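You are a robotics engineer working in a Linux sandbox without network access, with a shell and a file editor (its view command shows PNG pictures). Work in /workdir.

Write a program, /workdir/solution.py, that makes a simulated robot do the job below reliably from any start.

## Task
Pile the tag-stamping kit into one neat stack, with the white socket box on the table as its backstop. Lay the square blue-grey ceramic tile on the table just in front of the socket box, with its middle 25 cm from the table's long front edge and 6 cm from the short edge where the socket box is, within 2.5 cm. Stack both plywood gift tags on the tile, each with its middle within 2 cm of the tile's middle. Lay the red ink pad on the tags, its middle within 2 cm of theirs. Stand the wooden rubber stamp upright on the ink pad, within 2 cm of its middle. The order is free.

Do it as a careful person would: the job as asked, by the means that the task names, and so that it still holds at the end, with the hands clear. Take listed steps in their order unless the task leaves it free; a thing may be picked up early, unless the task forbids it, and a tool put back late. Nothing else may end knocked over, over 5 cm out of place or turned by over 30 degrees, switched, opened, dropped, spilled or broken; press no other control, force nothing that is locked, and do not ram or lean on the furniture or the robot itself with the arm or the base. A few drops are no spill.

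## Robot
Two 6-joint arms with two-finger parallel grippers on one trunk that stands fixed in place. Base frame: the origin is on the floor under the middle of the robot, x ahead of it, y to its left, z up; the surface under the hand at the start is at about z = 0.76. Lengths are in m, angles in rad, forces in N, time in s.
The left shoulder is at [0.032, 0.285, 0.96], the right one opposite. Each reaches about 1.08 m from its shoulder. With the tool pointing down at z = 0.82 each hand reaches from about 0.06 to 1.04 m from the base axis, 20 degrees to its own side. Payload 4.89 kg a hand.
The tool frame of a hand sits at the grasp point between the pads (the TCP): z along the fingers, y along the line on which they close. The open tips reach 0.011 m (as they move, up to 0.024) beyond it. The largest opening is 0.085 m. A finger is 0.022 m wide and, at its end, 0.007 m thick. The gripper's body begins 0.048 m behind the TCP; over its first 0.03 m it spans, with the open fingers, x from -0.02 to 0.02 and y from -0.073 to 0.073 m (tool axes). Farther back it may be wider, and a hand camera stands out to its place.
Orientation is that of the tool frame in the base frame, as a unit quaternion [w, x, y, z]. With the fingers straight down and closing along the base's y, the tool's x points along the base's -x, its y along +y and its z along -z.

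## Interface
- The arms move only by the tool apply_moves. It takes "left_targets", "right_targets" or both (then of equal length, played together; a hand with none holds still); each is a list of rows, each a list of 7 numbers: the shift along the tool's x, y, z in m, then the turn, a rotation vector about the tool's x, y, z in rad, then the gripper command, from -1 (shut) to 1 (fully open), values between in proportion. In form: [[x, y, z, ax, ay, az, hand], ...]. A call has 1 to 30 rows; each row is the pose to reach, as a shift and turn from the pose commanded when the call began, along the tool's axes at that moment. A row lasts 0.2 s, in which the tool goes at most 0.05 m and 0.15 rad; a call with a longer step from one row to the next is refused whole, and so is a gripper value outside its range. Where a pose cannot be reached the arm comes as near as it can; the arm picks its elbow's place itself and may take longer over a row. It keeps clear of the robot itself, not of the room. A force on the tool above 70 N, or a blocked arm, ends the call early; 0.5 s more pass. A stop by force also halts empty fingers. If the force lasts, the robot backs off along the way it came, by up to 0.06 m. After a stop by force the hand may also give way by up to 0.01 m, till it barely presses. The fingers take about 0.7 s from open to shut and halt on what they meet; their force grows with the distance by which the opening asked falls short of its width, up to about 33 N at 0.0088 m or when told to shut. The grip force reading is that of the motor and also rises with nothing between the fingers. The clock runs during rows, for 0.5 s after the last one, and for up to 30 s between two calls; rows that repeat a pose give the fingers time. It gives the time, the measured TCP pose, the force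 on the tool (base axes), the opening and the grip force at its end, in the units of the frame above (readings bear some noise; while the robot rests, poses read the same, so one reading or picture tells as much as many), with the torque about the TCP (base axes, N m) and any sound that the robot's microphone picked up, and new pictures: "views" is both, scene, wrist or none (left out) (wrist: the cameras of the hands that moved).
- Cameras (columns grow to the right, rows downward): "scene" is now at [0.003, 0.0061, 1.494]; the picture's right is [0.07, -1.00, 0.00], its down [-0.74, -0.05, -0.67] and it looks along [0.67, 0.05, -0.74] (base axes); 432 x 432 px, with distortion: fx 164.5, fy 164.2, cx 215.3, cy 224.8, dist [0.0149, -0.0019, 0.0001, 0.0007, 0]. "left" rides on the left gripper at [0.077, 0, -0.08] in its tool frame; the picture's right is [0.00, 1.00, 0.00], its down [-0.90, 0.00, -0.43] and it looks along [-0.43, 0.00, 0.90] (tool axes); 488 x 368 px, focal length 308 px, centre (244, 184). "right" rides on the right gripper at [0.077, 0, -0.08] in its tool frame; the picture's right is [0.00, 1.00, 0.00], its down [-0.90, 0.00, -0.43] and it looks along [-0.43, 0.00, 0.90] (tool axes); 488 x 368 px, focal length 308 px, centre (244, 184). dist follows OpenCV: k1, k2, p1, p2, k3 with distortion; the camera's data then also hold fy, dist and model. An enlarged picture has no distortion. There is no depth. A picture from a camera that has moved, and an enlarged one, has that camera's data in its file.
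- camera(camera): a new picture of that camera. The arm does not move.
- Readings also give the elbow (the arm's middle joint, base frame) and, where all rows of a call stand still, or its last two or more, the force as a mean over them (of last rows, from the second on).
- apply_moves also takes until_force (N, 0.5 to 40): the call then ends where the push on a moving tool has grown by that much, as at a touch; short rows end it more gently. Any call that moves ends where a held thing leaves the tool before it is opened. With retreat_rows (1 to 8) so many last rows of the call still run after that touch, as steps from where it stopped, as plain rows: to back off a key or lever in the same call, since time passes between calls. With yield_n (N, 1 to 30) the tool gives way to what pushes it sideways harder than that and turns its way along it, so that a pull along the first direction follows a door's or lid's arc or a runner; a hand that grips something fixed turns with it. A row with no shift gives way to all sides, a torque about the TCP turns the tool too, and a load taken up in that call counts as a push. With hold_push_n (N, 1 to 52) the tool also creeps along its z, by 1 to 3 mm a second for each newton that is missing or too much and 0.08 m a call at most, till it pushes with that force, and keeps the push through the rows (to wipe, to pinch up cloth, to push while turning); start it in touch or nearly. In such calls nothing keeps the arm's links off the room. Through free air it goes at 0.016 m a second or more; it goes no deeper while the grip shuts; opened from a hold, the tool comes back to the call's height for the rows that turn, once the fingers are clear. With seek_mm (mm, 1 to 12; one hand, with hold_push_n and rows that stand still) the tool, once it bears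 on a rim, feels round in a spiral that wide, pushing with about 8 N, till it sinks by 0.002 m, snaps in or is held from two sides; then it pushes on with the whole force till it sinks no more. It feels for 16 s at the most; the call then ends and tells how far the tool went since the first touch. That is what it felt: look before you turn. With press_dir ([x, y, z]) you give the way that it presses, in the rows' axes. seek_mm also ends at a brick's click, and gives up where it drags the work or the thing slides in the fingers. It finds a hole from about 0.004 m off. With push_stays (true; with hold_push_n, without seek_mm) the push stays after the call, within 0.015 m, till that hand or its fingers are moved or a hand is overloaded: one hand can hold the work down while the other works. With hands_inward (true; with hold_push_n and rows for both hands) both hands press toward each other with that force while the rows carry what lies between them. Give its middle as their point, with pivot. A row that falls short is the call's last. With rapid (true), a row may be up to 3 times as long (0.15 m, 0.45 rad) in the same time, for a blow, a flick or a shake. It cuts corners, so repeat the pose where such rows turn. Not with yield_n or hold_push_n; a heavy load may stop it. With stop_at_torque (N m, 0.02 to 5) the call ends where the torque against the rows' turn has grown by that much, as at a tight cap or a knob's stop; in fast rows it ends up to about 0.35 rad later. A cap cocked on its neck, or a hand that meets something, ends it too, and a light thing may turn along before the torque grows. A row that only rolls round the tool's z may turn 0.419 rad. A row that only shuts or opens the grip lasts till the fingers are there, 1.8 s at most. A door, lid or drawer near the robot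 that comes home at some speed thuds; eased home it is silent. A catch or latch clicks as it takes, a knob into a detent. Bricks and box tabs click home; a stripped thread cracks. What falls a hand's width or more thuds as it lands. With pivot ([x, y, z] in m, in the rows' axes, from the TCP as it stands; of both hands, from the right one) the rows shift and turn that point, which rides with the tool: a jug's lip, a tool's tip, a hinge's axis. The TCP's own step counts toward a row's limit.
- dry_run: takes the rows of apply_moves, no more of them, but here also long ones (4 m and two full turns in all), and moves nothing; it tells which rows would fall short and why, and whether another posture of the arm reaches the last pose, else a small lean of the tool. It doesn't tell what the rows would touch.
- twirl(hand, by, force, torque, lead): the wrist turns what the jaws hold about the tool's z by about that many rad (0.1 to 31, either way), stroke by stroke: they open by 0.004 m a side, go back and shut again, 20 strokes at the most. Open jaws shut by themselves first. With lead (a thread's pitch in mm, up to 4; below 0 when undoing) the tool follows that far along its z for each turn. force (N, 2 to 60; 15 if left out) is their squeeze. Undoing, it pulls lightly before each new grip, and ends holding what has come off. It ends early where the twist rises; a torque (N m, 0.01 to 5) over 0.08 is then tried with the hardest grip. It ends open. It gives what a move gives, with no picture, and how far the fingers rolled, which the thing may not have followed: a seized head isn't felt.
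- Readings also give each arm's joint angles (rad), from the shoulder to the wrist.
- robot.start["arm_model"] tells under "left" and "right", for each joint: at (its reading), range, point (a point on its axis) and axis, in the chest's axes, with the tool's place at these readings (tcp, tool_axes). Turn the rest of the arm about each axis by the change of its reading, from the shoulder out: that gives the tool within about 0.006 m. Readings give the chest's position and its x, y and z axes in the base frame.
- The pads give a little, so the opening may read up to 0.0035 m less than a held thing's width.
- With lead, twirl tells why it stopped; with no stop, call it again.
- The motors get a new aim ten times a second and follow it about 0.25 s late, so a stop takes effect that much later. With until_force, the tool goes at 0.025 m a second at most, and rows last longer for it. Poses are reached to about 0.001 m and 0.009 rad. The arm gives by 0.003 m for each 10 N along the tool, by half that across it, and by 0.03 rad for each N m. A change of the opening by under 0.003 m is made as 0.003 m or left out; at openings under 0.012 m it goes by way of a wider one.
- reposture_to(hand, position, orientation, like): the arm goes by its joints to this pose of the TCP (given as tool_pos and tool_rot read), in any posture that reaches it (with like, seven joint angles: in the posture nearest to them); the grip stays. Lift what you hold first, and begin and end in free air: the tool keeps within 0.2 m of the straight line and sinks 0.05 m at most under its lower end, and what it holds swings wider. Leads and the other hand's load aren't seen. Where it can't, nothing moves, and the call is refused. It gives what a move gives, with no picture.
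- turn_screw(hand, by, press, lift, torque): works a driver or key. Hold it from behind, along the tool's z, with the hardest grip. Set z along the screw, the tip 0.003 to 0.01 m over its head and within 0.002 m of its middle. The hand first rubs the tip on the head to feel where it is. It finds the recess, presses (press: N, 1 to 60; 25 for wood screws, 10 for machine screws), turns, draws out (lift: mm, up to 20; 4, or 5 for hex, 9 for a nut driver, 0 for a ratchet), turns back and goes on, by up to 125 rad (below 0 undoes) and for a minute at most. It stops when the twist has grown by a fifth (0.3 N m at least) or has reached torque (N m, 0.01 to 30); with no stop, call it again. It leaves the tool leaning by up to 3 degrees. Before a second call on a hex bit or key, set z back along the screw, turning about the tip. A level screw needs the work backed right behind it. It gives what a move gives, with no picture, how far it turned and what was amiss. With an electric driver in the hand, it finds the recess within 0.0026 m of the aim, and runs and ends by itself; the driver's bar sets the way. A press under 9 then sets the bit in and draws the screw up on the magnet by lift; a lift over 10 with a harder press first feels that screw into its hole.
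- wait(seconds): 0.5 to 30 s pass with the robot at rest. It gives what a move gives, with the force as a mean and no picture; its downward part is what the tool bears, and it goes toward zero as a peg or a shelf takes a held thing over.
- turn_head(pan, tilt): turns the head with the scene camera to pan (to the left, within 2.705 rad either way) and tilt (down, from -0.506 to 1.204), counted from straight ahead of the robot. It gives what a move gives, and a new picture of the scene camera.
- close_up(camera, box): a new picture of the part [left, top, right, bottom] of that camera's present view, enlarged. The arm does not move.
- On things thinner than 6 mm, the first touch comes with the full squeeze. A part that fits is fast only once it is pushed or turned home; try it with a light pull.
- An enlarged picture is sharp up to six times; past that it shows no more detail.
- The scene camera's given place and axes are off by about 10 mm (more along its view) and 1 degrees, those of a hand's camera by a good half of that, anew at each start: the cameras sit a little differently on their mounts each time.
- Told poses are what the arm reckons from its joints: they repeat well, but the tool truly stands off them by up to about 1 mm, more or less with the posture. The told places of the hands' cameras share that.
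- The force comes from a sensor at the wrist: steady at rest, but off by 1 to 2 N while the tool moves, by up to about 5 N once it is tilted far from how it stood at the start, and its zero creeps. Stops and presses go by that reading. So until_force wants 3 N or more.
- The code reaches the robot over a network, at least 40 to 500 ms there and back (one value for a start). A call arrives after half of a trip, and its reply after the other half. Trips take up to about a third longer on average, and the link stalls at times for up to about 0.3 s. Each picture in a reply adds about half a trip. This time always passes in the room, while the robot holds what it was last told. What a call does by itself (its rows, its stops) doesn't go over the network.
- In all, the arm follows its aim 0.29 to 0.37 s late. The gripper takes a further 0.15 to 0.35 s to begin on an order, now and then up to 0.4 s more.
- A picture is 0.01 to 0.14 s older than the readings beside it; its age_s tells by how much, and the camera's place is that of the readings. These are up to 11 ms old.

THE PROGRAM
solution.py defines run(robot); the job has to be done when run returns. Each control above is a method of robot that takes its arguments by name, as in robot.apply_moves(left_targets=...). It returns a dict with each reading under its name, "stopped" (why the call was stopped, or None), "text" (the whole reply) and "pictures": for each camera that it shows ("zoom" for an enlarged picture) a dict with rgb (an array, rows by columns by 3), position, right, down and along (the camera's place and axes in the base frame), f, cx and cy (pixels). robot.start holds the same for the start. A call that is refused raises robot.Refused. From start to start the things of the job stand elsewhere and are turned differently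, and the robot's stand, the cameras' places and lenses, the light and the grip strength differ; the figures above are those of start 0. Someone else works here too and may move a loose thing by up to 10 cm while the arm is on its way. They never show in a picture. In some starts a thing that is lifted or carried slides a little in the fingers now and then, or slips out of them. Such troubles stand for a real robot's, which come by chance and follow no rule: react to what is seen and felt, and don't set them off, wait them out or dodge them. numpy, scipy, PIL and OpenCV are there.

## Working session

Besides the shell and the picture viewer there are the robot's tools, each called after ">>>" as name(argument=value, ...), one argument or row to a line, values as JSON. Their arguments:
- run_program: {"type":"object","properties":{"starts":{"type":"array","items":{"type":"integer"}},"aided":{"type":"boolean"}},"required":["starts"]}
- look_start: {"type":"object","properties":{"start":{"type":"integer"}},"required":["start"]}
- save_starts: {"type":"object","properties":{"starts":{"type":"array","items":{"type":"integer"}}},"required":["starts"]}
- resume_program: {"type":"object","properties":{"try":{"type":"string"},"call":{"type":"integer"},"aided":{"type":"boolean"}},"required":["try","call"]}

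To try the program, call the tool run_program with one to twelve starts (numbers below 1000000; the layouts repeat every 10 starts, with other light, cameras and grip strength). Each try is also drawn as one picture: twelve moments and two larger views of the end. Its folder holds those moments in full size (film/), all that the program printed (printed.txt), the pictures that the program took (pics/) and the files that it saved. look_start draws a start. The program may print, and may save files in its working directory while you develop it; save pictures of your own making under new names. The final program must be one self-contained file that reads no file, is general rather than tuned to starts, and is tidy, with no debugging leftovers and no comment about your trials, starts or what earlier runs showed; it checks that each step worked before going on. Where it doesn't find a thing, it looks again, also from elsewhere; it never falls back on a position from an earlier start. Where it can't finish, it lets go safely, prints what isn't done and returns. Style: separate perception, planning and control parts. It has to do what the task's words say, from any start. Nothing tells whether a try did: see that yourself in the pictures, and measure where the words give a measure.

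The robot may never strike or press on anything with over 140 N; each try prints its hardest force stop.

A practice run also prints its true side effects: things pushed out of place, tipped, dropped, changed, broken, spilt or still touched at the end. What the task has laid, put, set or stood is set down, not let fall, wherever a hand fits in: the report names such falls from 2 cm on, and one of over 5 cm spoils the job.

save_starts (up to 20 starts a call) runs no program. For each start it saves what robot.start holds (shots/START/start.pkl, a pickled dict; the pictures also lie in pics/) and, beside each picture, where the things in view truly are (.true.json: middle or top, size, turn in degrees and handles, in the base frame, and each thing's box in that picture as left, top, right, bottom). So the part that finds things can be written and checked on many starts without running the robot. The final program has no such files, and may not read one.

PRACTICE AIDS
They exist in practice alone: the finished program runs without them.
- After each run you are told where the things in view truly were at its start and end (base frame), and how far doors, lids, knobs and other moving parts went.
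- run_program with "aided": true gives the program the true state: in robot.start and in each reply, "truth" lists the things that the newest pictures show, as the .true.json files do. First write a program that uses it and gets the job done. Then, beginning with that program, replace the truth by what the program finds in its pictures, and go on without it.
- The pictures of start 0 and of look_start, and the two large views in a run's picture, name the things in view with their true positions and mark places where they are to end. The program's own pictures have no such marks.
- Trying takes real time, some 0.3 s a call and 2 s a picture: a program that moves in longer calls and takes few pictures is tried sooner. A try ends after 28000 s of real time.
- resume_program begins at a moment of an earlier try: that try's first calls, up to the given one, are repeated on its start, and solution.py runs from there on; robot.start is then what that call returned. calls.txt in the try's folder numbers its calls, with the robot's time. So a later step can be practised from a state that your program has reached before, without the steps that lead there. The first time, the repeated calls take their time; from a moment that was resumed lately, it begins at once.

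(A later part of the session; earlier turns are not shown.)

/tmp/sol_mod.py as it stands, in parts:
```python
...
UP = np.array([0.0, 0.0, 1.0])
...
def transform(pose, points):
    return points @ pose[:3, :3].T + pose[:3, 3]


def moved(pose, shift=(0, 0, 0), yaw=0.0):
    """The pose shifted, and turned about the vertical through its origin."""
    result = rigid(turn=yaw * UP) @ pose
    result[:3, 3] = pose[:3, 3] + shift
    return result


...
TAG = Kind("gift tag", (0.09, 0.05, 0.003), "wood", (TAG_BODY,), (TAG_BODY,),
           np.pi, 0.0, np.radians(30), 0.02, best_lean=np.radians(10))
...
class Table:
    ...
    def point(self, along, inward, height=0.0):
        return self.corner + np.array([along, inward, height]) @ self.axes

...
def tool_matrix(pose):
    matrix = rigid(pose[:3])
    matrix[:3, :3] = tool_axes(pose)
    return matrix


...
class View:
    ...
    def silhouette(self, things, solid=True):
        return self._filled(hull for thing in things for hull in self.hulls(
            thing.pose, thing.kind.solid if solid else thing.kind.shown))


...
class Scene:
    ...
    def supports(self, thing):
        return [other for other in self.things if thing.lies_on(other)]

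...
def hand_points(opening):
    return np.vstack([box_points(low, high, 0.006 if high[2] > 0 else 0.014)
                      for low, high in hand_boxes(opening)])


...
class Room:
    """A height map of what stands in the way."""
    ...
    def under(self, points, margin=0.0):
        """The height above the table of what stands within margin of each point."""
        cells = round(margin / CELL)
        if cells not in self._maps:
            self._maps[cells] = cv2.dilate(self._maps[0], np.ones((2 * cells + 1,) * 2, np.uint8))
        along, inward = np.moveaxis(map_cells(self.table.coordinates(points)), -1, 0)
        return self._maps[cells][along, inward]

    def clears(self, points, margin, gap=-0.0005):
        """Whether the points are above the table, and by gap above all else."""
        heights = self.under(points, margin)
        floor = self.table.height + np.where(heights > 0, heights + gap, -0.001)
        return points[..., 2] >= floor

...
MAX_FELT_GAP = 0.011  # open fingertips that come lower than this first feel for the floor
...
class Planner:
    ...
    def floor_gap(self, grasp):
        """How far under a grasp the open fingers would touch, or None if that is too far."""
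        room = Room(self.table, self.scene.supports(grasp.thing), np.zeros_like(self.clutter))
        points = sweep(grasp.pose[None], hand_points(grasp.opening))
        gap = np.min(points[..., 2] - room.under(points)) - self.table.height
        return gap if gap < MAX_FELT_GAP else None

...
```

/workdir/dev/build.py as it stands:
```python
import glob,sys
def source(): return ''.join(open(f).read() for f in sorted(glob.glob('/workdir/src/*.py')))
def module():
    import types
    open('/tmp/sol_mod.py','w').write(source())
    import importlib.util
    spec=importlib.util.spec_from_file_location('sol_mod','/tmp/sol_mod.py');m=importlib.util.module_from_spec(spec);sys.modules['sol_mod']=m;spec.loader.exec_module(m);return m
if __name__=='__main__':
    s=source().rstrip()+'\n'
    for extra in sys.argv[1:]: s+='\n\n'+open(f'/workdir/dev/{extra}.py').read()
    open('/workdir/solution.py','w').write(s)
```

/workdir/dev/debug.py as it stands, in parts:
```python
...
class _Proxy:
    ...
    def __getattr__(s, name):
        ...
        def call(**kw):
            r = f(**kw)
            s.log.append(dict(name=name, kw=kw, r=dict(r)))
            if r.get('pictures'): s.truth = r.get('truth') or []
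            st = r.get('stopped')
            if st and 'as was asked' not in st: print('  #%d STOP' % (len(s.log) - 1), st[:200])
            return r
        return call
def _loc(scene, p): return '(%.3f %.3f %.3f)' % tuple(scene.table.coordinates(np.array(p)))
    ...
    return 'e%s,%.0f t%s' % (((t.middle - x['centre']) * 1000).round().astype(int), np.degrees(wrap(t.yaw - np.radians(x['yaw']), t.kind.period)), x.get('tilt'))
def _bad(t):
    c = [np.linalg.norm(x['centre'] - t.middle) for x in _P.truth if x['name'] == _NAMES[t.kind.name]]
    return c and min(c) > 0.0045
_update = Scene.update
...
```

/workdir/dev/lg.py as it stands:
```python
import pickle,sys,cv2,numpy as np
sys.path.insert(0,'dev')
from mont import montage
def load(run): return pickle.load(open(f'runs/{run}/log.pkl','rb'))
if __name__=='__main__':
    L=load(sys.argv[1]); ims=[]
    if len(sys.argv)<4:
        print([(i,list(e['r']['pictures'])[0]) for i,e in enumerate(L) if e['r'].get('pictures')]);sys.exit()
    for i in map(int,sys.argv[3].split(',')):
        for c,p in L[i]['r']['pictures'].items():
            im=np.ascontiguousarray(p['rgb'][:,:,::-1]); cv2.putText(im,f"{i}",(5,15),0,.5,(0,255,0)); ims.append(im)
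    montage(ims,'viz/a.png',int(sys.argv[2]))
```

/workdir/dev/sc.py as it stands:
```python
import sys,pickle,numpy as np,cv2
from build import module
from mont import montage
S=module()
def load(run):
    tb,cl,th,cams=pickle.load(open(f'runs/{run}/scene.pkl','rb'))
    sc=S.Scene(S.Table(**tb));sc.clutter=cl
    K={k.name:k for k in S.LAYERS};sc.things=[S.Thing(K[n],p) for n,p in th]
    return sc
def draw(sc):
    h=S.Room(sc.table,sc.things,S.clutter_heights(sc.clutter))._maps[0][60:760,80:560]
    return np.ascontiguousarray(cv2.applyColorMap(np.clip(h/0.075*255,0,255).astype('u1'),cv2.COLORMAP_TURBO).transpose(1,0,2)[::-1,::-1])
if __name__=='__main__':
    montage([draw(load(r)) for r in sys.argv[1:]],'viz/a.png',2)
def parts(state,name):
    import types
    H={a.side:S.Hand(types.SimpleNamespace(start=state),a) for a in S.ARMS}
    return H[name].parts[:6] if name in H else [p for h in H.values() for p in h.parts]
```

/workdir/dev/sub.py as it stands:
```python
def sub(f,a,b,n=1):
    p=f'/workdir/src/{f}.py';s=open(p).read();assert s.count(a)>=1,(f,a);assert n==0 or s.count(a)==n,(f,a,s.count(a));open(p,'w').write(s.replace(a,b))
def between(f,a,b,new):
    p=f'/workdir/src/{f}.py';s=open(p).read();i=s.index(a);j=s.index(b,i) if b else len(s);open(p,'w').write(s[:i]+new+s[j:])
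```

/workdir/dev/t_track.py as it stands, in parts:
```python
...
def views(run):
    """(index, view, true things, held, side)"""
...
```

```bash
cd /workdir && python3 - <<'E'
import sys; sys.path.insert(0,'/workdir/dev')
from sub import sub,between
sub('d_room','self.clears(shells, 0.008).all())','self.clears(shells - ARM_GAP * UP, WIDE).all())')
sub('d_room','CELL = 0.001\n','''ARM_GAP = 0.02  # between the wrist or forearm and what is under it
TIGHT, WIDE = 0.0025, 0.008  # side margins for going straight down, and for going across
CELL = 0.001
''')
sub('e_plan','TIGHT, WIDE = 0.0025, 0.008  # side margins for going straight down, and for going across\n','')
between('e_plan','    def floor_gap(','    def _awkwardness','''    def floor_gap(self, grasp):
        """How far under a grasp the open fingertips would touch; None if they can't well."""
        room = Room(self.table, self.scene.supports(grasp.thing), np.zeros_like(self.clutter))
        hand = hand_points(grasp.opening)
        points = transform(tool_matrix(grasp.pose), hand)
        gaps = points[:, 2] - room.under(points) - self.table.height
        tips_first = hand[np.argmin(gaps), 2] > 0
        return gaps.min() if tips_first and gaps.min() < MAX_FELT_GAP else None

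''')
E
OMP_NUM_THREADS=1 timeout 570 python3 dev/t_plan.py "[4,9,6]" v;  OMP_NUM_THREADS=1 timeout 500 python3 dev/t_plan.py "[0,1,2,3,5,7,8]+list(range(10,70))"
```

```text
4 True 6 high 0 3s
   2.3s left tile (0.424 0.120) h-45 l5 o85 off0 -> STACK-0(0.047 0.243) h-45 z0.016
   0.1s left gift tag (0.158 0.150) h45 l10 o68 off0 -> STACK-0(0.047 0.243) h-45 z0.018
   0.1s right gift tag (0.274 0.276) h45 l10 o68 off0 -> STACK-0(0.047 0.243) h-45 z0.021
   0.4s right ink pad (0.397 0.274) h45 l40 o85 off-9 -> (0.240 0.210) h-45 z0.016
   0.1s right ink pad (0.240 0.210) h-45 l0 o78 off0 -> STACK-16(0.047 0.243) h-45 z0.024
   0.1s left stamp (0.394 0.044) h45 l5 o44 off0 -> STACK+0(0.041 0.241) h-45 z0.047
9 True 7 high 0 34s
   0.4s right gift tag (0.068 0.176) h45 l10 o68 off0 -> (0.220 0.210) h45 z0.028
   1.8s right tile (0.241 0.083) h45 l0 o85 off0 -> STACK+0(0.047 0.243) h-45 z0.016
   0.1s right gift tag (0.054 0.114) h45 l10 o68 off0 -> STACK-0(0.047 0.243) h-45 z0.018
   0.9s right gift tag (0.220 0.210) h45 l10 o68 off0 -> STACK-0(0.047 0.243) h-45 z0.042
  29.9s left ink pad (0.607 0.161) h25 l40 o85 off-15 -> (0.260 0.150) h-65 z0.016
   1.2s right ink pad (0.260 0.150) h-45 l0 o78 off0 -> STACK-13(0.047 0.243) h-45 z0.042
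   0.0s right stamp (0.159 0.126) h45 l0 o44 off0 -> STACK-0(0.041 0.243) h-45 z0.047
6 True 8 high 0 2s
   0.7s right gift tag (0.096 0.162) h-15 l0 o40 slide [-0.     0.025  0.   ]
   0.2s right gift tag (0.096 0.187) h45 l10 o68 off0 -> (0.220 0.250) h-0 z0.015
   0.6s right tile (0.241 0.143) h-45 l0 o85 off0 -> STACK+0(0.047 0.243) h-45 z0.015
   0.1s right gift tag (0.085 0.109) h45 l10 o68 off0 -> STACK+0(0.047 0.243) h-45 z0.017
   0.1s right gift tag (0.220 0.250) h-0 l10 o68 off0 -> STACK+0(0.047 0.243) h-45 z0.020
   0.3s left ink pad (0.465 0.207) h25 l35 o85 off5 -> (0.240 0.210) h25 z0.015
   0.1s right ink pad (0.240 0.210) h45 l0 o78 off0 -> STACK-10(0.047 0.243) h-45 z0.023
   0.1s right stamp (0.271 0.053) h45 l0 o44 off0 -> STACK+0(0.045 0.241) h-45 z0.046
3 [ 1.    7.    0.   13.21]
59 False 6 high 0 43s
  moved ink pad to (0.694 0.166) y-7
  moved ink pad to (0.694 0.166) y-7
  NONE
67 [0.99 7.15 0.   6.18]
```

```bash
cd /workdir && python3 - <<'E'
p='dev/debug.py';s=open(p).read()
s=s.replace("            return r\n        return call","            if 'leant' in r.get('text', ''): print('  #%d LEANT' % (len(s.log) - 1))\n            return r\n        return call")
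s=s.replace("def _bad(t):\n","def _bad(t):\n    if t.kind is TAG and t.bottom > .763 and t.tilt < .01: return False\n").replace("min(c) > 0.0045","min(c) > 0.0065")
open(p,'w').write(s)
E
python3 dev/build.py debug
```

```text
(no output)
```

>>> run_program(
  starts=[40,41,42,43,44,45,46,47,48,49],
  aided=true,
)

```text
start 40: the program ran to its end; ended at 399 s after 170 calls; force stops 0; side effects: none; picture: runs/024_start40/film.png
truly, at the start (base frame, m): drip tile middle [0.718, 0.046, 0.763], turned -135.0 degrees; craft table top top [1.248, 0.166, 0.76], turned -135.0 degrees; plywood gift tag middle [0.634, -0.125, 0.761], turned -135.0 degrees; plywood gift tag middle [0.557, -0.071, 0.761], turned -135.0 degrees; ink pad middle [0.994, 0.119, 0.767], turned -135.0 degrees; rubber stamp middle [0.739, -0.051, 0.792], turned -135.0 degrees; glue gun plug middle [0.757, -0.261, 0.803], turned -135.0 degrees; glue gun cord middle [0.908, -0.313, 0.768]
truly, at the end (base frame, m): drip tile middle [0.686, -0.195, 0.763], turned 135.0 degrees; craft table top top [1.248, 0.166, 0.76], turned -135.0 degrees; plywood gift tag middle [0.685, -0.194, 0.77], turned 135.0 degrees; plywood gift tag middle [0.687, -0.195, 0.767], turned -45.0 degrees; ink pad middle [0.686, -0.194, 0.779], turned 135.0 degrees; rubber stamp middle [0.68, -0.191, 0.819], turned 134.0 degrees; pencil middle [0.378, -0.689, 0.824], turned -132.0 degrees; foam bud middle [0.393, -0.767, 0.839], turned -135.0 degrees; foam bud middle [0.428, -0.802, 0.839], turned -135.0 degrees; foam bud middle [0.357, -0.802, 0.839], turned -135.0 degrees; foam bud tray middle [0.41, -0.82, 0.835], turned -135.0 degrees; foam bud middle [0.463, -0.838, 0.839], turned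 -135.0 degrees; foam bud middle [0.393, -0.838, 0.839], turned -135.0 degrees
truly, parts that move: loaded glue stick slides from 0 (shut) to 62 (open) mm: 0 at the start, 0 to 0 on the way, 0 at the end
survey z 0.7597 site [0.047 0.243] corner [ 0.4825 -0.0561] 
#33 c R t tag (0.060 0.155 0.001) h45 l10 o68 off0 -> (0.140 0.070 0.001) h-45 z0.016
#47 c R tile (0.240 0.093 0.003) h45 l0 o85 off0 -> STACK-0(0.047 0.243 0.003) h-45 z0.042
Setback: the jaws stopped at 0.064 m instead of 0.075 m
  #53 tile MOVED 56 to (0.293 0.110 0.003) e[0 3 0],-0 t0
#59 c R tile (0.293 0.111 0.003) h44 l0 o85 off0 -> STACK-0(0.047 0.243 0.003) h-45 z0.028
#80 c R t tag (0.042 0.062 0.001) h45 l-10 o68 off-0 -> STACK-0(0.046 0.242 0.007) h135 z0.018
  #96 tamp MOVED 5 to (0.184 0.173 0.032) e[-4  3  0],0 t0
#99 c R t tag (0.141 0.069 0.001) h-44 l10 o68 off0 -> STACK-0(0.046 0.241 0.010) h-45 z0.021
#119 c L k pad (0.486 0.239 0.007) h-145 l-30 o85 off-4 -> (0.380 0.170 0.007) h-145 z0.016
#134 c L k pad (0.381 0.169 0.007) h44 l0 o69 off-0 -> STACK-13(0.047 0.242 0.019) h-45 z0.024
  #148 tamp MOVED 5 to (0.186 0.177 0.032) e[0 1 0],0 t0
#154 c L stamp (0.185 0.179 0.032) h44 l0 o44 off0 -> STACK-0(0.044 0.236 0.059) h-45 z0.047
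The kit is stacked.
calls 171 cpu 43

start 41: the program ran to its end; ended at 365 s after 146 calls; force stops 0; side effects: none; picture: runs/024_start41/film.png
truly, at the start (base frame, m): drip tile middle [0.815, 0.09, 0.763], turned -135.0 degrees; craft table top top [1.354, 0.202, 0.76], turned -135.0 degrees; plywood gift tag middle [0.836, -0.025, 0.761], turned -135.0 degrees; plywood gift tag middle [0.729, -0.043, 0.761], turned -135.0 degrees; ink pad middle [1.064, 0.189, 0.767], turned -135.0 degrees; rubber stamp middle [0.929, 0.066, 0.792], turned -135.0 degrees
truly, at the end (base frame, m): drip tile middle [0.793, -0.159, 0.763], turned 135.0 degrees; craft table top top [1.354, 0.202, 0.76], turned -135.0 degrees; plywood gift tag middle [0.793, -0.159, 0.77], turned 135.0 degrees; plywood gift tag middle [0.793, -0.16, 0.767], turned 135.0 degrees; ink pad middle [0.792, -0.159, 0.779], turned 135.0 degrees; rubber stamp middle [0.787, -0.16, 0.819], turned 133.0 degrees; pencil middle [0.484, -0.654, 0.824], turned -132.0 degrees; foam bud middle [0.499, -0.732, 0.839], turned -135.0 degrees; foam bud middle [0.463, -0.767, 0.839], turned -135.0 degrees; foam bud middle [0.534, -0.767, 0.839], turned -135.0 degrees; foam bud tray middle [0.516, -0.785, 0.835], turned -135.0 degrees; foam bud middle [0.499, -0.803, 0.839], turned -135.0 degrees; foam bud middle [0.569, -0.803, 0.839], turned -135.0 degrees; foam bud middle [0.534, -0.838, 0.839], turned -135.0 degrees
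truly, parts that move: loaded glue stick slides from 0 (shut) to 62 (open) mm: 0 at the start, 0 to 0 on the way, 0 at the end
survey z 0.7602 site [0.047 0.243] corner [ 0.5888 -0.0216] 
#33 c R tile (0.240 0.082 0.003) h45 l0 o85 off0 -> STACK-0(0.047 0.243 0.003) h-45 z0.016
#54 c R t tag (0.084 0.114 0.001) h45 l10 o68 off0 -> STACK-0(0.047 0.242 0.007) h-45 z0.018
#72 c R t tag (0.172 0.177 0.001) h45 l10 o68 off0 -> STACK-0(0.047 0.243 0.010) h-45 z0.021
#92 c L k pad (0.484 0.188 0.007) h-155 l-50 o85 off-14 -> (0.180 0.170 0.007) h-155 z0.042
#109 c R k pad (0.184 0.168 0.007) h39 l0 o78 off0 -> STACK-13(0.047 0.242 0.019) h-45 z0.024
#130 c L stamp (0.300 0.179 0.032) h45 l15 o44 off2 -> STACK-0(0.044 0.237 0.060) h-45 z0.047
The kit is stacked.
calls 147 cpu 37

start 42: the program ran to its end; ended at 277 s after 129 calls; force stops 0; side effects: none; picture: runs/024_start42/film.png
truly, at the start (base frame, m): drip tile middle [0.894, 0.187, 0.763], turned -135.0 degrees; craft table top top [1.283, 0.202, 0.76], turned -135.0 degrees; plywood gift tag middle [0.908, 0.067, 0.761], turned -135.0 degrees; plywood gift tag middle [0.62, 0.002, 0.761], turned -135.0 degrees; ink pad middle [0.975, 0.299, 0.767], turned -135.0 degrees; rubber stamp middle [0.807, 0.165, 0.792], turned -135.0 degrees; glue gun plug middle [0.792, -0.226, 0.803], turned -135.0 degrees
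truly, at the end (base frame, m): drip tile middle [0.721, -0.157, 0.763], turned -135.0 degrees; craft table top top [1.283, 0.202, 0.76], turned -135.0 degrees; plywood gift tag middle [0.721, -0.157, 0.767], turned 135.0 degrees; ink pad middle [0.719, -0.156, 0.779], turned 135.0 degrees; rubber stamp middle [0.713, -0.158, 0.819], turned 136.0 degrees; pencil middle [0.414, -0.654, 0.824], turned -132.0 degrees; foam bud middle [0.428, -0.732, 0.839], turned -135.0 degrees; foam bud middle [0.463, -0.767, 0.839], turned -135.0 degrees; foam bud middle [0.393, -0.767, 0.839], turned -135.0 degrees; foam bud tray middle [0.446, -0.785, 0.835], turned -135.0 degrees; foam bud middle [0.428, -0.802, 0.839], turned -135.0 degrees; foam bud middle [0.499, -0.802, 0.839], turned -135.0 degrees; foam bud middle [0.463, -0.838, 0.839], turned -135.0 degrees
truly, parts that move: loaded glue stick slides from 0 (shut) to 62 (open) mm: 0 at the start, 0 to 0 on the way, 0 at the end
survey z 0.7604 site [0.047 0.243] corner [ 0.5164 -0.0222] 
  #31 tile MOVED 4 to (0.413 0.124 0.003) e[ 0 -2  0],1 t0
#34 c L tile (0.413 0.124 0.003) h-44 l0 o85 off-0 -> STACK-0(0.047 0.243 0.003) h-45 z0.028
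  #52  tag MOVED 74 to (0.121 0.123 0.001) e[4 3 1],1 t0
#56 c L t tag (0.121 0.123 0.001) h56 l10 o68 off0 -> STACK-0(0.046 0.240 0.008) h-45 z0.018
  #61 in hand tilt 1 [ 2.8 -1.6 -5.1] 0.0 e[-1  0  5],0 t0
  #71  tag MOVED 4 to (0.342 0.217 0.001) e[2 2 1],1 t0
#74 c L t tag (0.342 0.217 0.001) h46 l10 o68 off0 -> STACK-0(0.047 0.240 0.010) h-45 z0.021
  #90  pad MOVED 4 to (0.555 0.101 0.007) e[3 4 1],0 t0
#93 c L k pad (0.555 0.101 0.007) h45 l5 o78 off0 -> STACK-16(0.046 0.239 0.019) h-45 z0.024
  #111 tamp MOVED 6 to (0.340 0.075 0.032) e[1 3 1],0 t0
#114 c L stamp (0.340 0.075 0.032) h45 l0 o44 off0 -> STACK-0(0.041 0.239 0.059) h-45 z0.047
  #127 tamp MOVED 4 to (0.039 0.235 0.059) e[-2 -1  1],-3 t0
The kit is stacked.
calls 130 cpu 35

start 43: the program ran to its end; ended at 327 s after 144 calls; force stops 0; side effects: none; picture: runs/024_start43/film.png
truly, at the start (base frame, m): drip tile middle [0.846, 0.099, 0.763], turned 135.0 degrees; craft table top top [1.319, 0.166, 0.76], turned -135.0 degrees; plywood gift tag middle [0.725, -0.128, 0.761], turned -135.0 degrees; plywood gift tag middle [0.661, -0.009, 0.761], turned -135.0 degrees; ink pad middle [0.808, -0.052, 0.767], turned -135.0 degrees; rubber stamp middle [0.911, 0.069, 0.792], turned -135.0 degrees; glue gun plug middle [0.827, -0.261, 0.803], turned -135.0 degrees
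truly, at the end (base frame, m): drip tile middle [0.757, -0.193, 0.763], turned 135.0 degrees; craft table top top [1.319, 0.166, 0.76], turned -135.0 degrees; plywood gift tag middle [0.758, -0.193, 0.77], turned -45.0 degrees; plywood gift tag middle [0.758, -0.193, 0.767], turned 135.0 degrees; ink pad middle [0.757, -0.193, 0.779], turned 135.0 degrees; rubber stamp middle [0.75, -0.191, 0.819], turned 135.0 degrees; pencil middle [0.449, -0.689, 0.824], turned -132.0 degrees; foam bud middle [0.463, -0.767, 0.839], turned -135.0 degrees; foam bud middle [0.428, -0.802, 0.839], turned -135.0 degrees; foam bud middle [0.499, -0.802, 0.839], turned -135.0 degrees; foam bud tray middle [0.481, -0.82, 0.835], turned -135.0 degrees; foam bud middle [0.463, -0.838, 0.839], turned -135.0 degrees; foam bud middle [0.534, -0.838, 0.839], turned -135.0 degrees
truly, parts that move: glue gun switch turns from -12 (shut) to 12 (open) degrees: 12 at the start, 12 to 12 on the way, 12 at the end
survey z 0.7606 site [0.047 0.243] corner [ 0.5527 -0.0546] 
#33 c R t tag (0.071 0.172 0.001) h45 l10 o68 off0 -> (0.220 0.070 0.001) h135 z0.028
#49 c L tile (0.316 0.098 0.003) h-45 l5 o85 off0 -> STACK+0(0.047 0.243 0.003) h-45 z0.028
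#69 c L t tag (0.110 0.044 0.001) h45 l10 o68 off0 -> STACK-0(0.048 0.242 0.007) h-45 z0.018
#87 c L t tag (0.220 0.070 0.001) h-45 l10 o68 off0 -> STACK+0(0.048 0.242 0.010) h-45 z0.021
#107 c R k pad (0.183 0.177 0.007) h45 l0 o78 off0 -> STACK-16(0.048 0.242 0.019) h-45 z0.024
#128 c L stamp (0.342 0.165 0.032) h45 l5 o44 off0 -> STACK-0(0.045 0.237 0.059) h-45 z0.047
The kit is stacked.
calls 145 cpu 36

start 44: the program ran to its end; ended at 343 s after 145 calls; force stops 0; side effects: none; picture: runs/024_start44/film.png
truly, at the start (base frame, m): drip tile middle [0.937, 0.159, 0.763], turned -135.0 degrees; craft table top top [1.319, 0.166, 0.76], turned -135.0 degrees; plywood gift tag middle [0.941, -0.057, 0.761], turned -135.0 degrees; plywood gift tag middle [0.77, -0.05, 0.761], turned -135.0 degrees; ink pad middle [1.027, 0.031, 0.767], turned -135.0 degrees; rubber stamp middle [0.863, 0.193, 0.792], turned -135.0 degrees; glue gun plug middle [0.827, -0.261, 0.803], turned -135.0 degrees
truly, at the end (base frame, m): drip tile middle [0.759, -0.193, 0.763], turned -135.0 degrees; craft table top top [1.319, 0.166, 0.76], turned -135.0 degrees; plywood gift tag middle [0.759, -0.193, 0.767], turned 135.0 degrees; ink pad middle [0.755, -0.194, 0.779], turned 135.0 degrees; rubber stamp middle [0.75, -0.193, 0.819], turned 135.0 degrees; pencil middle [0.449, -0.689, 0.824], turned -132.0 degrees; foam bud middle [0.463, -0.767, 0.839], turned -135.0 degrees; foam bud middle [0.428, -0.802, 0.839], turned -135.0 degrees; foam bud middle [0.499, -0.802, 0.839], turned -135.0 degrees; foam bud tray middle [0.481, -0.82, 0.835], turned -135.0 degrees; foam bud middle [0.463, -0.838, 0.839], turned -135.0 degrees; foam bud middle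 [0.534, -0.838, 0.839], turned -135.0 degrees
truly, parts that move: glue gun switch turns from -12 (shut) to 12 (open) degrees: 12 at the start, 12 to 12 on the way, 12 at the end; glue gun trigger slides from 0 (shut) to 10 (open) mm: -0 at the start, -0 to -0 on the way, -0 at the end
survey z 0.7604 site [0.047 0.243] corner [ 0.5547 -0.0555] 
#34 c L tile (0.422 0.121 0.003) h-45 l5 o85 off0 -> STACK+0(0.047 0.243 0.003) h-45 z0.028
#55 c L t tag (0.157 0.150 0.001) h45 l10 o68 off0 -> STACK+0(0.047 0.243 0.007) h-45 z0.018
#76 c R t tag (0.275 0.273 0.001) h45 l10 o68 off0 -> STACK-0(0.047 0.244 0.010) h-45 z0.021
  #81 in hand tilt 3 [ 0.1  2.4 -1.2] 0.0 e[3 1 2],0 t1
#95 c R k pad (0.400 0.270 0.007) h45 l40 o85 off-9 -> (0.240 0.190 0.007) h-45 z0.016
#108 c R k pad (0.242 0.189 0.007) h-45 l0 o78 off0 -> STACK-16(0.047 0.243 0.019) h-45 z0.024
#129 c L stamp (0.394 0.044 0.032) h44 l5 o44 off0 -> STACK-0(0.040 0.237 0.059) h-45 z0.047
The kit is stacked.
calls 146 cpu 34

start 45: the program ran to its end; ended at 272 s after 133 calls; force stops 0; side effects: none; picture: runs/024_start45/film.png
truly, at the start (base frame, m): drip tile middle [0.743, 0.021, 0.763], turned -135.0 degrees; craft table top top [1.283, 0.131, 0.76], turned -135.0 degrees; plywood gift tag middle [0.689, -0.115, 0.761], turned -135.0 degrees; plywood gift tag middle [0.602, -0.075, 0.761], turned -135.0 degrees; ink pad middle [0.823, 0.106, 0.767], turned -135.0 degrees; rubber stamp middle [0.907, -0.111, 0.792], turned -135.0 degrees; glue gun plug middle [0.792, -0.297, 0.803], turned -135.0 degrees; glue gun cord middle [0.943, -0.349, 0.768]
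truly, at the end (base frame, m): drip tile middle [0.722, -0.23, 0.763], turned 135.0 degrees; craft table top top [1.283, 0.131, 0.76], turned -135.0 degrees; plywood gift tag middle [0.723, -0.231, 0.767], turned 135.0 degrees; plywood gift tag middle [0.723, -0.231, 0.77], turned 135.0 degrees; ink pad middle [0.722, -0.231, 0.779], turned 135.0 degrees; rubber stamp middle [0.715, -0.233, 0.819], turned 135.0 degrees; pencil middle [0.414, -0.725, 0.824], turned -132.0 degrees; foam bud middle [0.428, -0.803, 0.839], turned -135.0 degrees; foam bud middle [0.463, -0.838, 0.839], turned -135.0 degrees; foam bud tray middle [0.445, -0.856, 0.835], turned -135.0 degrees
truly, parts that move: glue gun switch turns from -12 (shut) to 12 (open) degrees: 12 at the start, 12 to 12 on the way, 12 at the end; glue gun trigger slides from 0 (shut) to 10 (open) mm: -0 at the start, -0 to -0 on the way, -0 at the end
survey z 0.7600 site [0.047 0.243] corner [ 0.5156 -0.0922] 
  #32  tag MOVED 76 to (0.161 0.191 0.001) e[-6 -2  1],0 t0
Setback: something has been moved
  #35  tag MOVED 96 to (0.178 0.203 0.001) e[ 0 -1  1],0 t0
#41 c R tile (0.239 0.083 0.003) h45 l0 o85 off0 -> STACK-0(0.047 0.243 0.003) h-45 z0.016
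#61 c R t tag (0.177 0.203 0.001) h65 l10 o68 off0 -> STACK-0(0.047 0.243 0.007) h-45 z0.018
#79 c R t tag (0.072 0.050 0.001) h45 l10 o68 off0 -> STACK-0(0.047 0.243 0.010) h-45 z0.021
#97 c R k pad (0.356 0.079 0.007) h45 l5 o78 off0 -> STACK-13(0.047 0.243 0.019) h-45 z0.024
#118 c R stamp (0.262 0.291 0.032) h45 l0 o44 off0 -> STACK+0(0.041 0.241 0.059) h-45 z0.047
The kit is stacked.
calls 134 cpu 37

start 46: the program ran to its end; ended at 338 s after 179 calls; force stops 0; side effects: none; picture: runs/024_start46/film.png
truly, at the start (base frame, m): drip tile middle [0.822, 0.013, 0.763], turned -135.0 degrees; craft table top top [1.319, 0.166, 0.76], turned -135.0 degrees; plywood gift tag middle [0.733, -0.104, 0.761], turned -135.0 degrees; plywood gift tag middle [0.688, -0.074, 0.761], turned -135.0 degrees; ink pad middle [1.022, 0.126, 0.767], turned -135.0 degrees; rubber stamp middle [0.779, 0.098, 0.792], turned -135.0 degrees; glue gun plug middle [0.827, -0.261, 0.803], turned -135.0 degrees
truly, at the end (base frame, m): drip tile middle [0.756, -0.195, 0.763], turned -135.0 degrees; craft table top top [1.319, 0.166, 0.76], turned -135.0 degrees; plywood gift tag middle [0.757, -0.195, 0.77], turned 135.0 degrees; ink pad middle [0.757, -0.196, 0.779], turned 135.0 degrees; rubber stamp middle [0.752, -0.198, 0.819], turned 135.0 degrees; pencil middle [0.449, -0.689, 0.824], turned -132.0 degrees; foam bud middle [0.463, -0.767, 0.839], turned -135.0 degrees; foam bud middle [0.428, -0.802, 0.839], turned -135.0 degrees; foam bud middle [0.499, -0.802, 0.839], turned -135.0 degrees; foam bud tray middle [0.481, -0.82, 0.835], turned -135.0 degrees; foam bud middle [0.463, -0.838, 0.839], turned -135.0 degrees; foam bud middle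 [0.534, -0.838, 0.839], turned -135.0 degrees
truly, parts that move: glue gun switch turns from -12 (shut) to 12 (open) degrees: 12 at the start, 12 to 12 on the way, 12 at the end
survey z 0.7595 site [0.047 0.243] corner [ 0.5515 -0.0565] 
#33 s R t tag (0.094 0.162 0.001) h-15 l0 o40 by [0.    0.025 0.   ]
#44 c R t tag (0.097 0.184 0.001) h45 l10 o68 off0 -> (0.220 0.250 0.001) h0 z0.016
#58 c R tile (0.240 0.142 0.003) h-45 l0 o85 off-0 -> STACK-0(0.047 0.243 0.003) h-45 z0.016
#78 c R t tag (0.084 0.108 0.001) h45 l10 o68 off0 -> STACK-0(0.047 0.242 0.007) h-45 z0.018
  #82 STOP stopped in row 5 (right hand): the held thing left the tool; the commanded pose is now the measured one
Setback: the load slipped out of the fingers
  #85  tag MOVED 7 to (0.078 0.110 0.001) e[-1  0  0],-1 t0
#91 c R t tag (0.079 0.110 0.001) h39 l10 o68 off0 -> STACK-0(0.046 0.244 0.007) h-45 z0.018
#109 c R t tag (0.220 0.250 0.001) h-0 l10 o68 off0 -> STACK-0(0.047 0.242 0.010) h-45 z0.021
  #126  pad MOVED 5 to (0.467 0.207 0.007) e[5 2 0],0 t0
#129 c L k pad (0.467 0.207 0.007) h25 l35 o85 off5 -> (0.240 0.210 0.007) h25 z0.016
  down dz 3.9
#144 c R k pad (0.238 0.207 0.007) h38 l0 o78 off-0 -> STACK-15(0.047 0.244 0.020) h-45 z0.024
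#164 c R stamp (0.269 0.052 0.032) h45 l0 o44 off0 -> STACK-0(0.041 0.241 0.060) h-45 z0.047
  down dz 3.3
The kit is stacked.
calls 180 cpu 39

start 47: the program ran to its end; ended at 307 s after 144 calls; force stops 0; side effects: none; picture: runs/024_start47/film.png
truly, at the start (base frame, m): drip tile middle [0.841, 0.064, 0.763], turned -135.0 degrees; craft table top top [1.354, 0.202, 0.76], turned -135.0 degrees; plywood gift tag middle [0.868, -0.04, 0.761], turned -135.0 degrees; plywood gift tag middle [0.679, 0.008, 0.761], turned -135.0 degrees; ink pad middle [1.017, 0.287, 0.767], turned -135.0 degrees; rubber stamp middle [0.783, -0.065, 0.792], turned -135.0 degrees; glue gun plug middle [0.863, -0.226, 0.803], turned -135.0 degrees
truly, at the end (base frame, m): drip tile middle [0.791, -0.158, 0.763], turned -135.0 degrees; craft table top top [1.354, 0.202, 0.76], turned -135.0 degrees; plywood gift tag middle [0.793, -0.158, 0.767], turned 135.0 degrees; plywood gift tag middle [0.792, -0.159, 0.77], turned 135.0 degrees; ink pad middle [0.791, -0.158, 0.779], turned 135.0 degrees; rubber stamp middle [0.786, -0.155, 0.819], turned 135.0 degrees; pencil middle [0.484, -0.654, 0.824], turned -132.0 degrees; foam bud middle [0.499, -0.732, 0.839], turned -135.0 degrees; foam bud middle [0.463, -0.767, 0.839], turned -135.0 degrees; foam bud middle [0.534, -0.767, 0.839], turned -135.0 degrees; foam bud tray middle [0.516, -0.785, 0.835], turned -135.0 degrees; foam bud middle [0.499, -0.803, 0.839], turned -135.0 degrees; foam bud middle [0.569, -0.803, 0.839], turned -135.0 degrees
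truly, parts that move: glue gun switch turns from -12 (shut) to 12 (open) degrees: 12 at the start, 12 to 12 on the way, 12 at the end
survey z 0.7595 site [0.047 0.243] corner [ 0.5882 -0.0205] 
#34 c L stamp (0.108 0.169 0.032) h45 l0 o44 off0 -> (0.340 0.050 0.032) h45 z0.016
#48 c L tile (0.240 0.121 0.003) h-45 l5 o85 off0 -> STACK-0(0.047 0.243 0.003) h-45 z0.016
#70 c R t tag (0.185 0.212 0.001) h45 l10 o68 off0 -> STACK-0(0.047 0.241 0.007) h-45 z0.018
#88 c R t tag (0.086 0.044 0.001) h45 l10 o68 off0 -> STACK-0(0.047 0.241 0.010) h-45 z0.021
#107 c L k pad (0.524 0.086 0.007) h45 l25 o78 off3 -> STACK-15(0.047 0.241 0.019) h-45 z0.024
#128 c L stamp (0.341 0.049 0.032) h45 l5 o44 off0 -> STACK-0(0.045 0.237 0.059) h-45 z0.047
The kit is stacked.
calls 145 cpu 33

start 48: the program ran to its end; ended at 331 s after 146 calls; force stops 0; side effects: none; picture: runs/024_start48/film.png
truly, at the start (base frame, m): drip tile middle [0.824, 0.081, 0.763], turned -135.0 degrees; craft table top top [1.354, 0.202, 0.76], turned -135.0 degrees; plywood gift tag middle [0.89, -0.018, 0.761], turned -135.0 degrees; plywood gift tag middle [0.707, -0.001, 0.761], turned -135.0 degrees; ink pad middle [0.912, 0.181, 0.767], turned -135.0 degrees; rubber stamp middle [0.769, -0.097, 0.792], turned -135.0 degrees; glue gun plug middle [0.863, -0.226, 0.803], turned -135.0 degrees; glue gun cord middle [1.014, -0.278, 0.768]
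truly, at the end (base frame, m): drip tile middle [0.791, -0.159, 0.763], turned 135.0 degrees; craft table top top [1.354, 0.202, 0.76], turned -135.0 degrees; plywood gift tag middle [0.792, -0.16, 0.767], turned 135.0 degrees; plywood gift tag middle [0.791, -0.16, 0.77], turned 135.0 degrees; ink pad middle [0.792, -0.158, 0.779], turned 135.0 degrees; rubber stamp middle [0.787, -0.16, 0.819], turned 135.0 degrees; pencil middle [0.484, -0.654, 0.824], turned -132.0 degrees; foam bud middle [0.499, -0.732, 0.839], turned -135.0 degrees; foam bud middle [0.463, -0.767, 0.839], turned -135.0 degrees; foam bud middle [0.534, -0.767, 0.839], turned -135.0 degrees; foam bud tray middle [0.516, -0.785, 0.835], turned -135.0 degrees; foam bud middle [0.499, -0.803, 0.839], turned -135.0 degrees; foam bud middle [0.569, -0.803, 0.839], turned -135.0 degrees; foam bud middle [0.534, -0.838, 0.839], turned -135.0 degrees
truly, parts that move: loaded glue stick slides from 0 (shut) to 62 (open) mm: 0 at the start, 0 to 0 on the way, 0 at the end
survey z 0.7603 site [0.047 0.243] corner [ 0.5891 -0.0208] 
#34 c L stamp (0.072 0.182 0.032) h45 l0 o44 off0 -> (0.480 0.050 0.032) h45 z0.028
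#52 c R tile (0.241 0.093 0.003) h45 l5 o85 off0 -> STACK+0(0.047 0.243 0.003) h-45 z0.016
#72 c R t tag (0.217 0.210 0.001) h45 l10 o68 off0 -> STACK+0(0.046 0.242 0.007) h-45 z0.018
#90 c R t tag (0.099 0.069 0.001) h45 l10 o68 off0 -> STACK+0(0.046 0.243 0.010) h-45 z0.021
#109 c L k pad (0.371 0.087 0.007) h45 l5 o78 off0 -> STACK-10(0.046 0.242 0.019) h-45 z0.024
#129 c L stamp (0.480 0.052 0.032) h45 l5 o44 off0 -> STACK+0(0.041 0.237 0.059) h-45 z0.047
The kit is stacked.
calls 147 cpu 40

start 49: the program ran to its end; ended at 402 s after 184 calls; force stops 0; side effects: none; picture: runs/024_start49/film.png
truly, at the start (base frame, m): drip tile middle [0.779, 0.055, 0.763], turned -135.0 degrees; craft table top top [1.319, 0.166, 0.76], turned -135.0 degrees; plywood gift tag middle [0.723, -0.134, 0.761], turned -135.0 degrees; plywood gift tag middle [0.67, -0.1, 0.761], turned -135.0 degrees; ink pad middle [1.091, 0.26, 0.767], turned -135.0 degrees; rubber stamp middle [0.752, -0.033, 0.792], turned -135.0 degrees; glue gun plug middle [0.827, -0.262, 0.803], turned -135.0 degrees
truly, at the end (base frame, m): drip tile middle [0.755, -0.194, 0.763], turned 135.0 degrees; craft table top top [1.319, 0.166, 0.76], turned -135.0 degrees; plywood gift tag middle [0.756, -0.196, 0.77], turned 135.0 degrees; plywood gift tag middle [0.756, -0.196, 0.767], turned 135.0 degrees; ink pad middle [0.755, -0.195, 0.779], turned 135.0 degrees; rubber stamp middle [0.751, -0.199, 0.819], turned 135.0 degrees; pencil middle [0.449, -0.689, 0.824], turned -132.0 degrees; foam bud middle [0.463, -0.767, 0.839], turned -135.0 degrees; foam bud middle [0.499, -0.803, 0.839], turned -135.0 degrees; foam bud tray middle [0.481, -0.82, 0.835], turned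 -135.0 degrees; foam bud middle [0.534, -0.838, 0.839], turned -135.0 degrees
truly, parts that move: glue gun switch turns from -12 (shut) to 12 (open) degrees: 12 at the start, 12 to 12 on the way, 12 at the end
survey z 0.7596 site [0.047 0.243] corner [ 0.5508 -0.0582] 
#33 c R t tag (0.068 0.176 0.001) h45 l10 o68 off0 -> (0.220 0.210 0.001) h45 z0.042
#47 c R tile (0.241 0.083 0.003) h45 l0 o85 off0 -> STACK+0(0.047 0.243 0.003) h-45 z0.028
Setback: the jaws stopped at 0.064 m instead of 0.075 m
  #53 tile MOVED 81 to (0.305 0.133 0.003) e[0 0 0],1 t0
#59 c R tile (0.305 0.133 0.003) h45 l5 o85 off0 -> STACK+0(0.047 0.243 0.003) h-45 z0.016
#80 c R t tag (0.054 0.113 0.001) h45 l10 o68 off0 -> STACK+0(0.046 0.242 0.007) h-45 z0.018
#98 c R t tag (0.220 0.209 0.001) h45 l10 o68 off0 -> STACK+0(0.046 0.242 0.010) h-45 z0.042
#119 c L k pad (0.605 0.159 0.007) h-155 l-50 o85 off-8 -> (0.280 0.070 0.007) h-155 z0.016
#136 c R k pad (0.284 0.069 0.007) h36 l0 o78 off0 -> STACK-13(0.045 0.242 0.019) h-45 z0.042
  #140 STOP stopped in row 11 (right hand): the held thing left the tool; the commanded pose is now the measured one
Setback: the load slipped out of the fingers
  #143  pad MOVED 51 to (0.237 0.162 0.007) e[-1  0  0],0 t0
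#149 c R k pad (0.238 0.163 0.007) h40 l0 o78 off0 -> STACK-13(0.045 0.242 0.019) h-45 z0.042
  down dz 3.4
#169 c R stamp (0.158 0.125 0.032) h45 l0 o44 off0 -> STACK-0(0.041 0.241 0.059) h-45 z0.047
The kit is stacked.
calls 185 cpu 55
```

```bash
cd /workdir && cat > /tmp/w.py <<'E'
import sys,re,glob,os; sys.path.insert(0,'/workdir/dev')
import cv2,numpy as np
from multiprocessing import Pool
from t_track import views,S,load,loadsc
def one(run):
    txt=open(f'runs/{run}/printed.txt').read();out=[]
    moves={int(m[1])-1:(m[2],float(m[3]),float(m[4])) for m in re.finditer(r'^#(\d+) [cs] [LR] (tile|t tag|k pad|stamp)\S*(?: TILT\d+)? \(([\d.]+) ([\d.]+)',txt,re.M)}
    for i,v,sc,held,name in views(run):
        if i in moves:
            n,a,b=moves[i];k={'tile':S.TILE,'t tag':S.TAG,'k pad':S.PAD,'stamp':S.STAMP}[n]
            t=min((t for t in sc.things if t.kind is k),key=lambda t:np.linalg.norm(t.middle-sc.table.point(a,b)))
            d=(sc.table.point(a,b)-t.middle)*(1,1,0);t=S.replace(t,pose=S.moved(t.pose,d))
            ins=v.silhouette([t],False)&~v.blind[k]
            out.append((round(float(np.mean(v.maps[k.colour][ins]>.4)),2) if ins.sum()>30 else -1,int(ins.sum()),run,i,n,round(np.linalg.norm(d)*1000)))
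    return out
with Pool(2) as p: R=sum(p.map(one,[os.path.basename(d) for d in sorted(glob.glob('runs/02[34]_*'))]),[])
for r in sorted(R)[:12]: print(r)
print(len(R))
E
python3 /tmp/w.py
```

```text
(0.04, 26264, '024_start49', 46, 'tile', 81)
(0.18, 6022, '024_start44', 94, 'k pad', 5)
(0.19, 30846, '024_start40', 46, 'tile', 54)
(0.21, 6937, '023_start34', 108, 'k pad', 5)
(0.21, 8686, '023_start34', 134, 'k pad', 5)
(0.39, 11311, '024_start46', 128, 'k pad', 6)
(0.52, 10379, '023_start36', 143, 'k pad', 5)
(0.78, 10364, '023_start30', 125, 'k pad', 1)
(0.81, 10484, '023_start34', 121, 'k pad', 2)
(0.92, 22722, '023_start34', 95, 'k pad', 5)
(0.92, 29917, '023_start34', 33, 'tile', 2)
(0.94, 5866, '024_start48', 128, 'stamp', 2)
137
```

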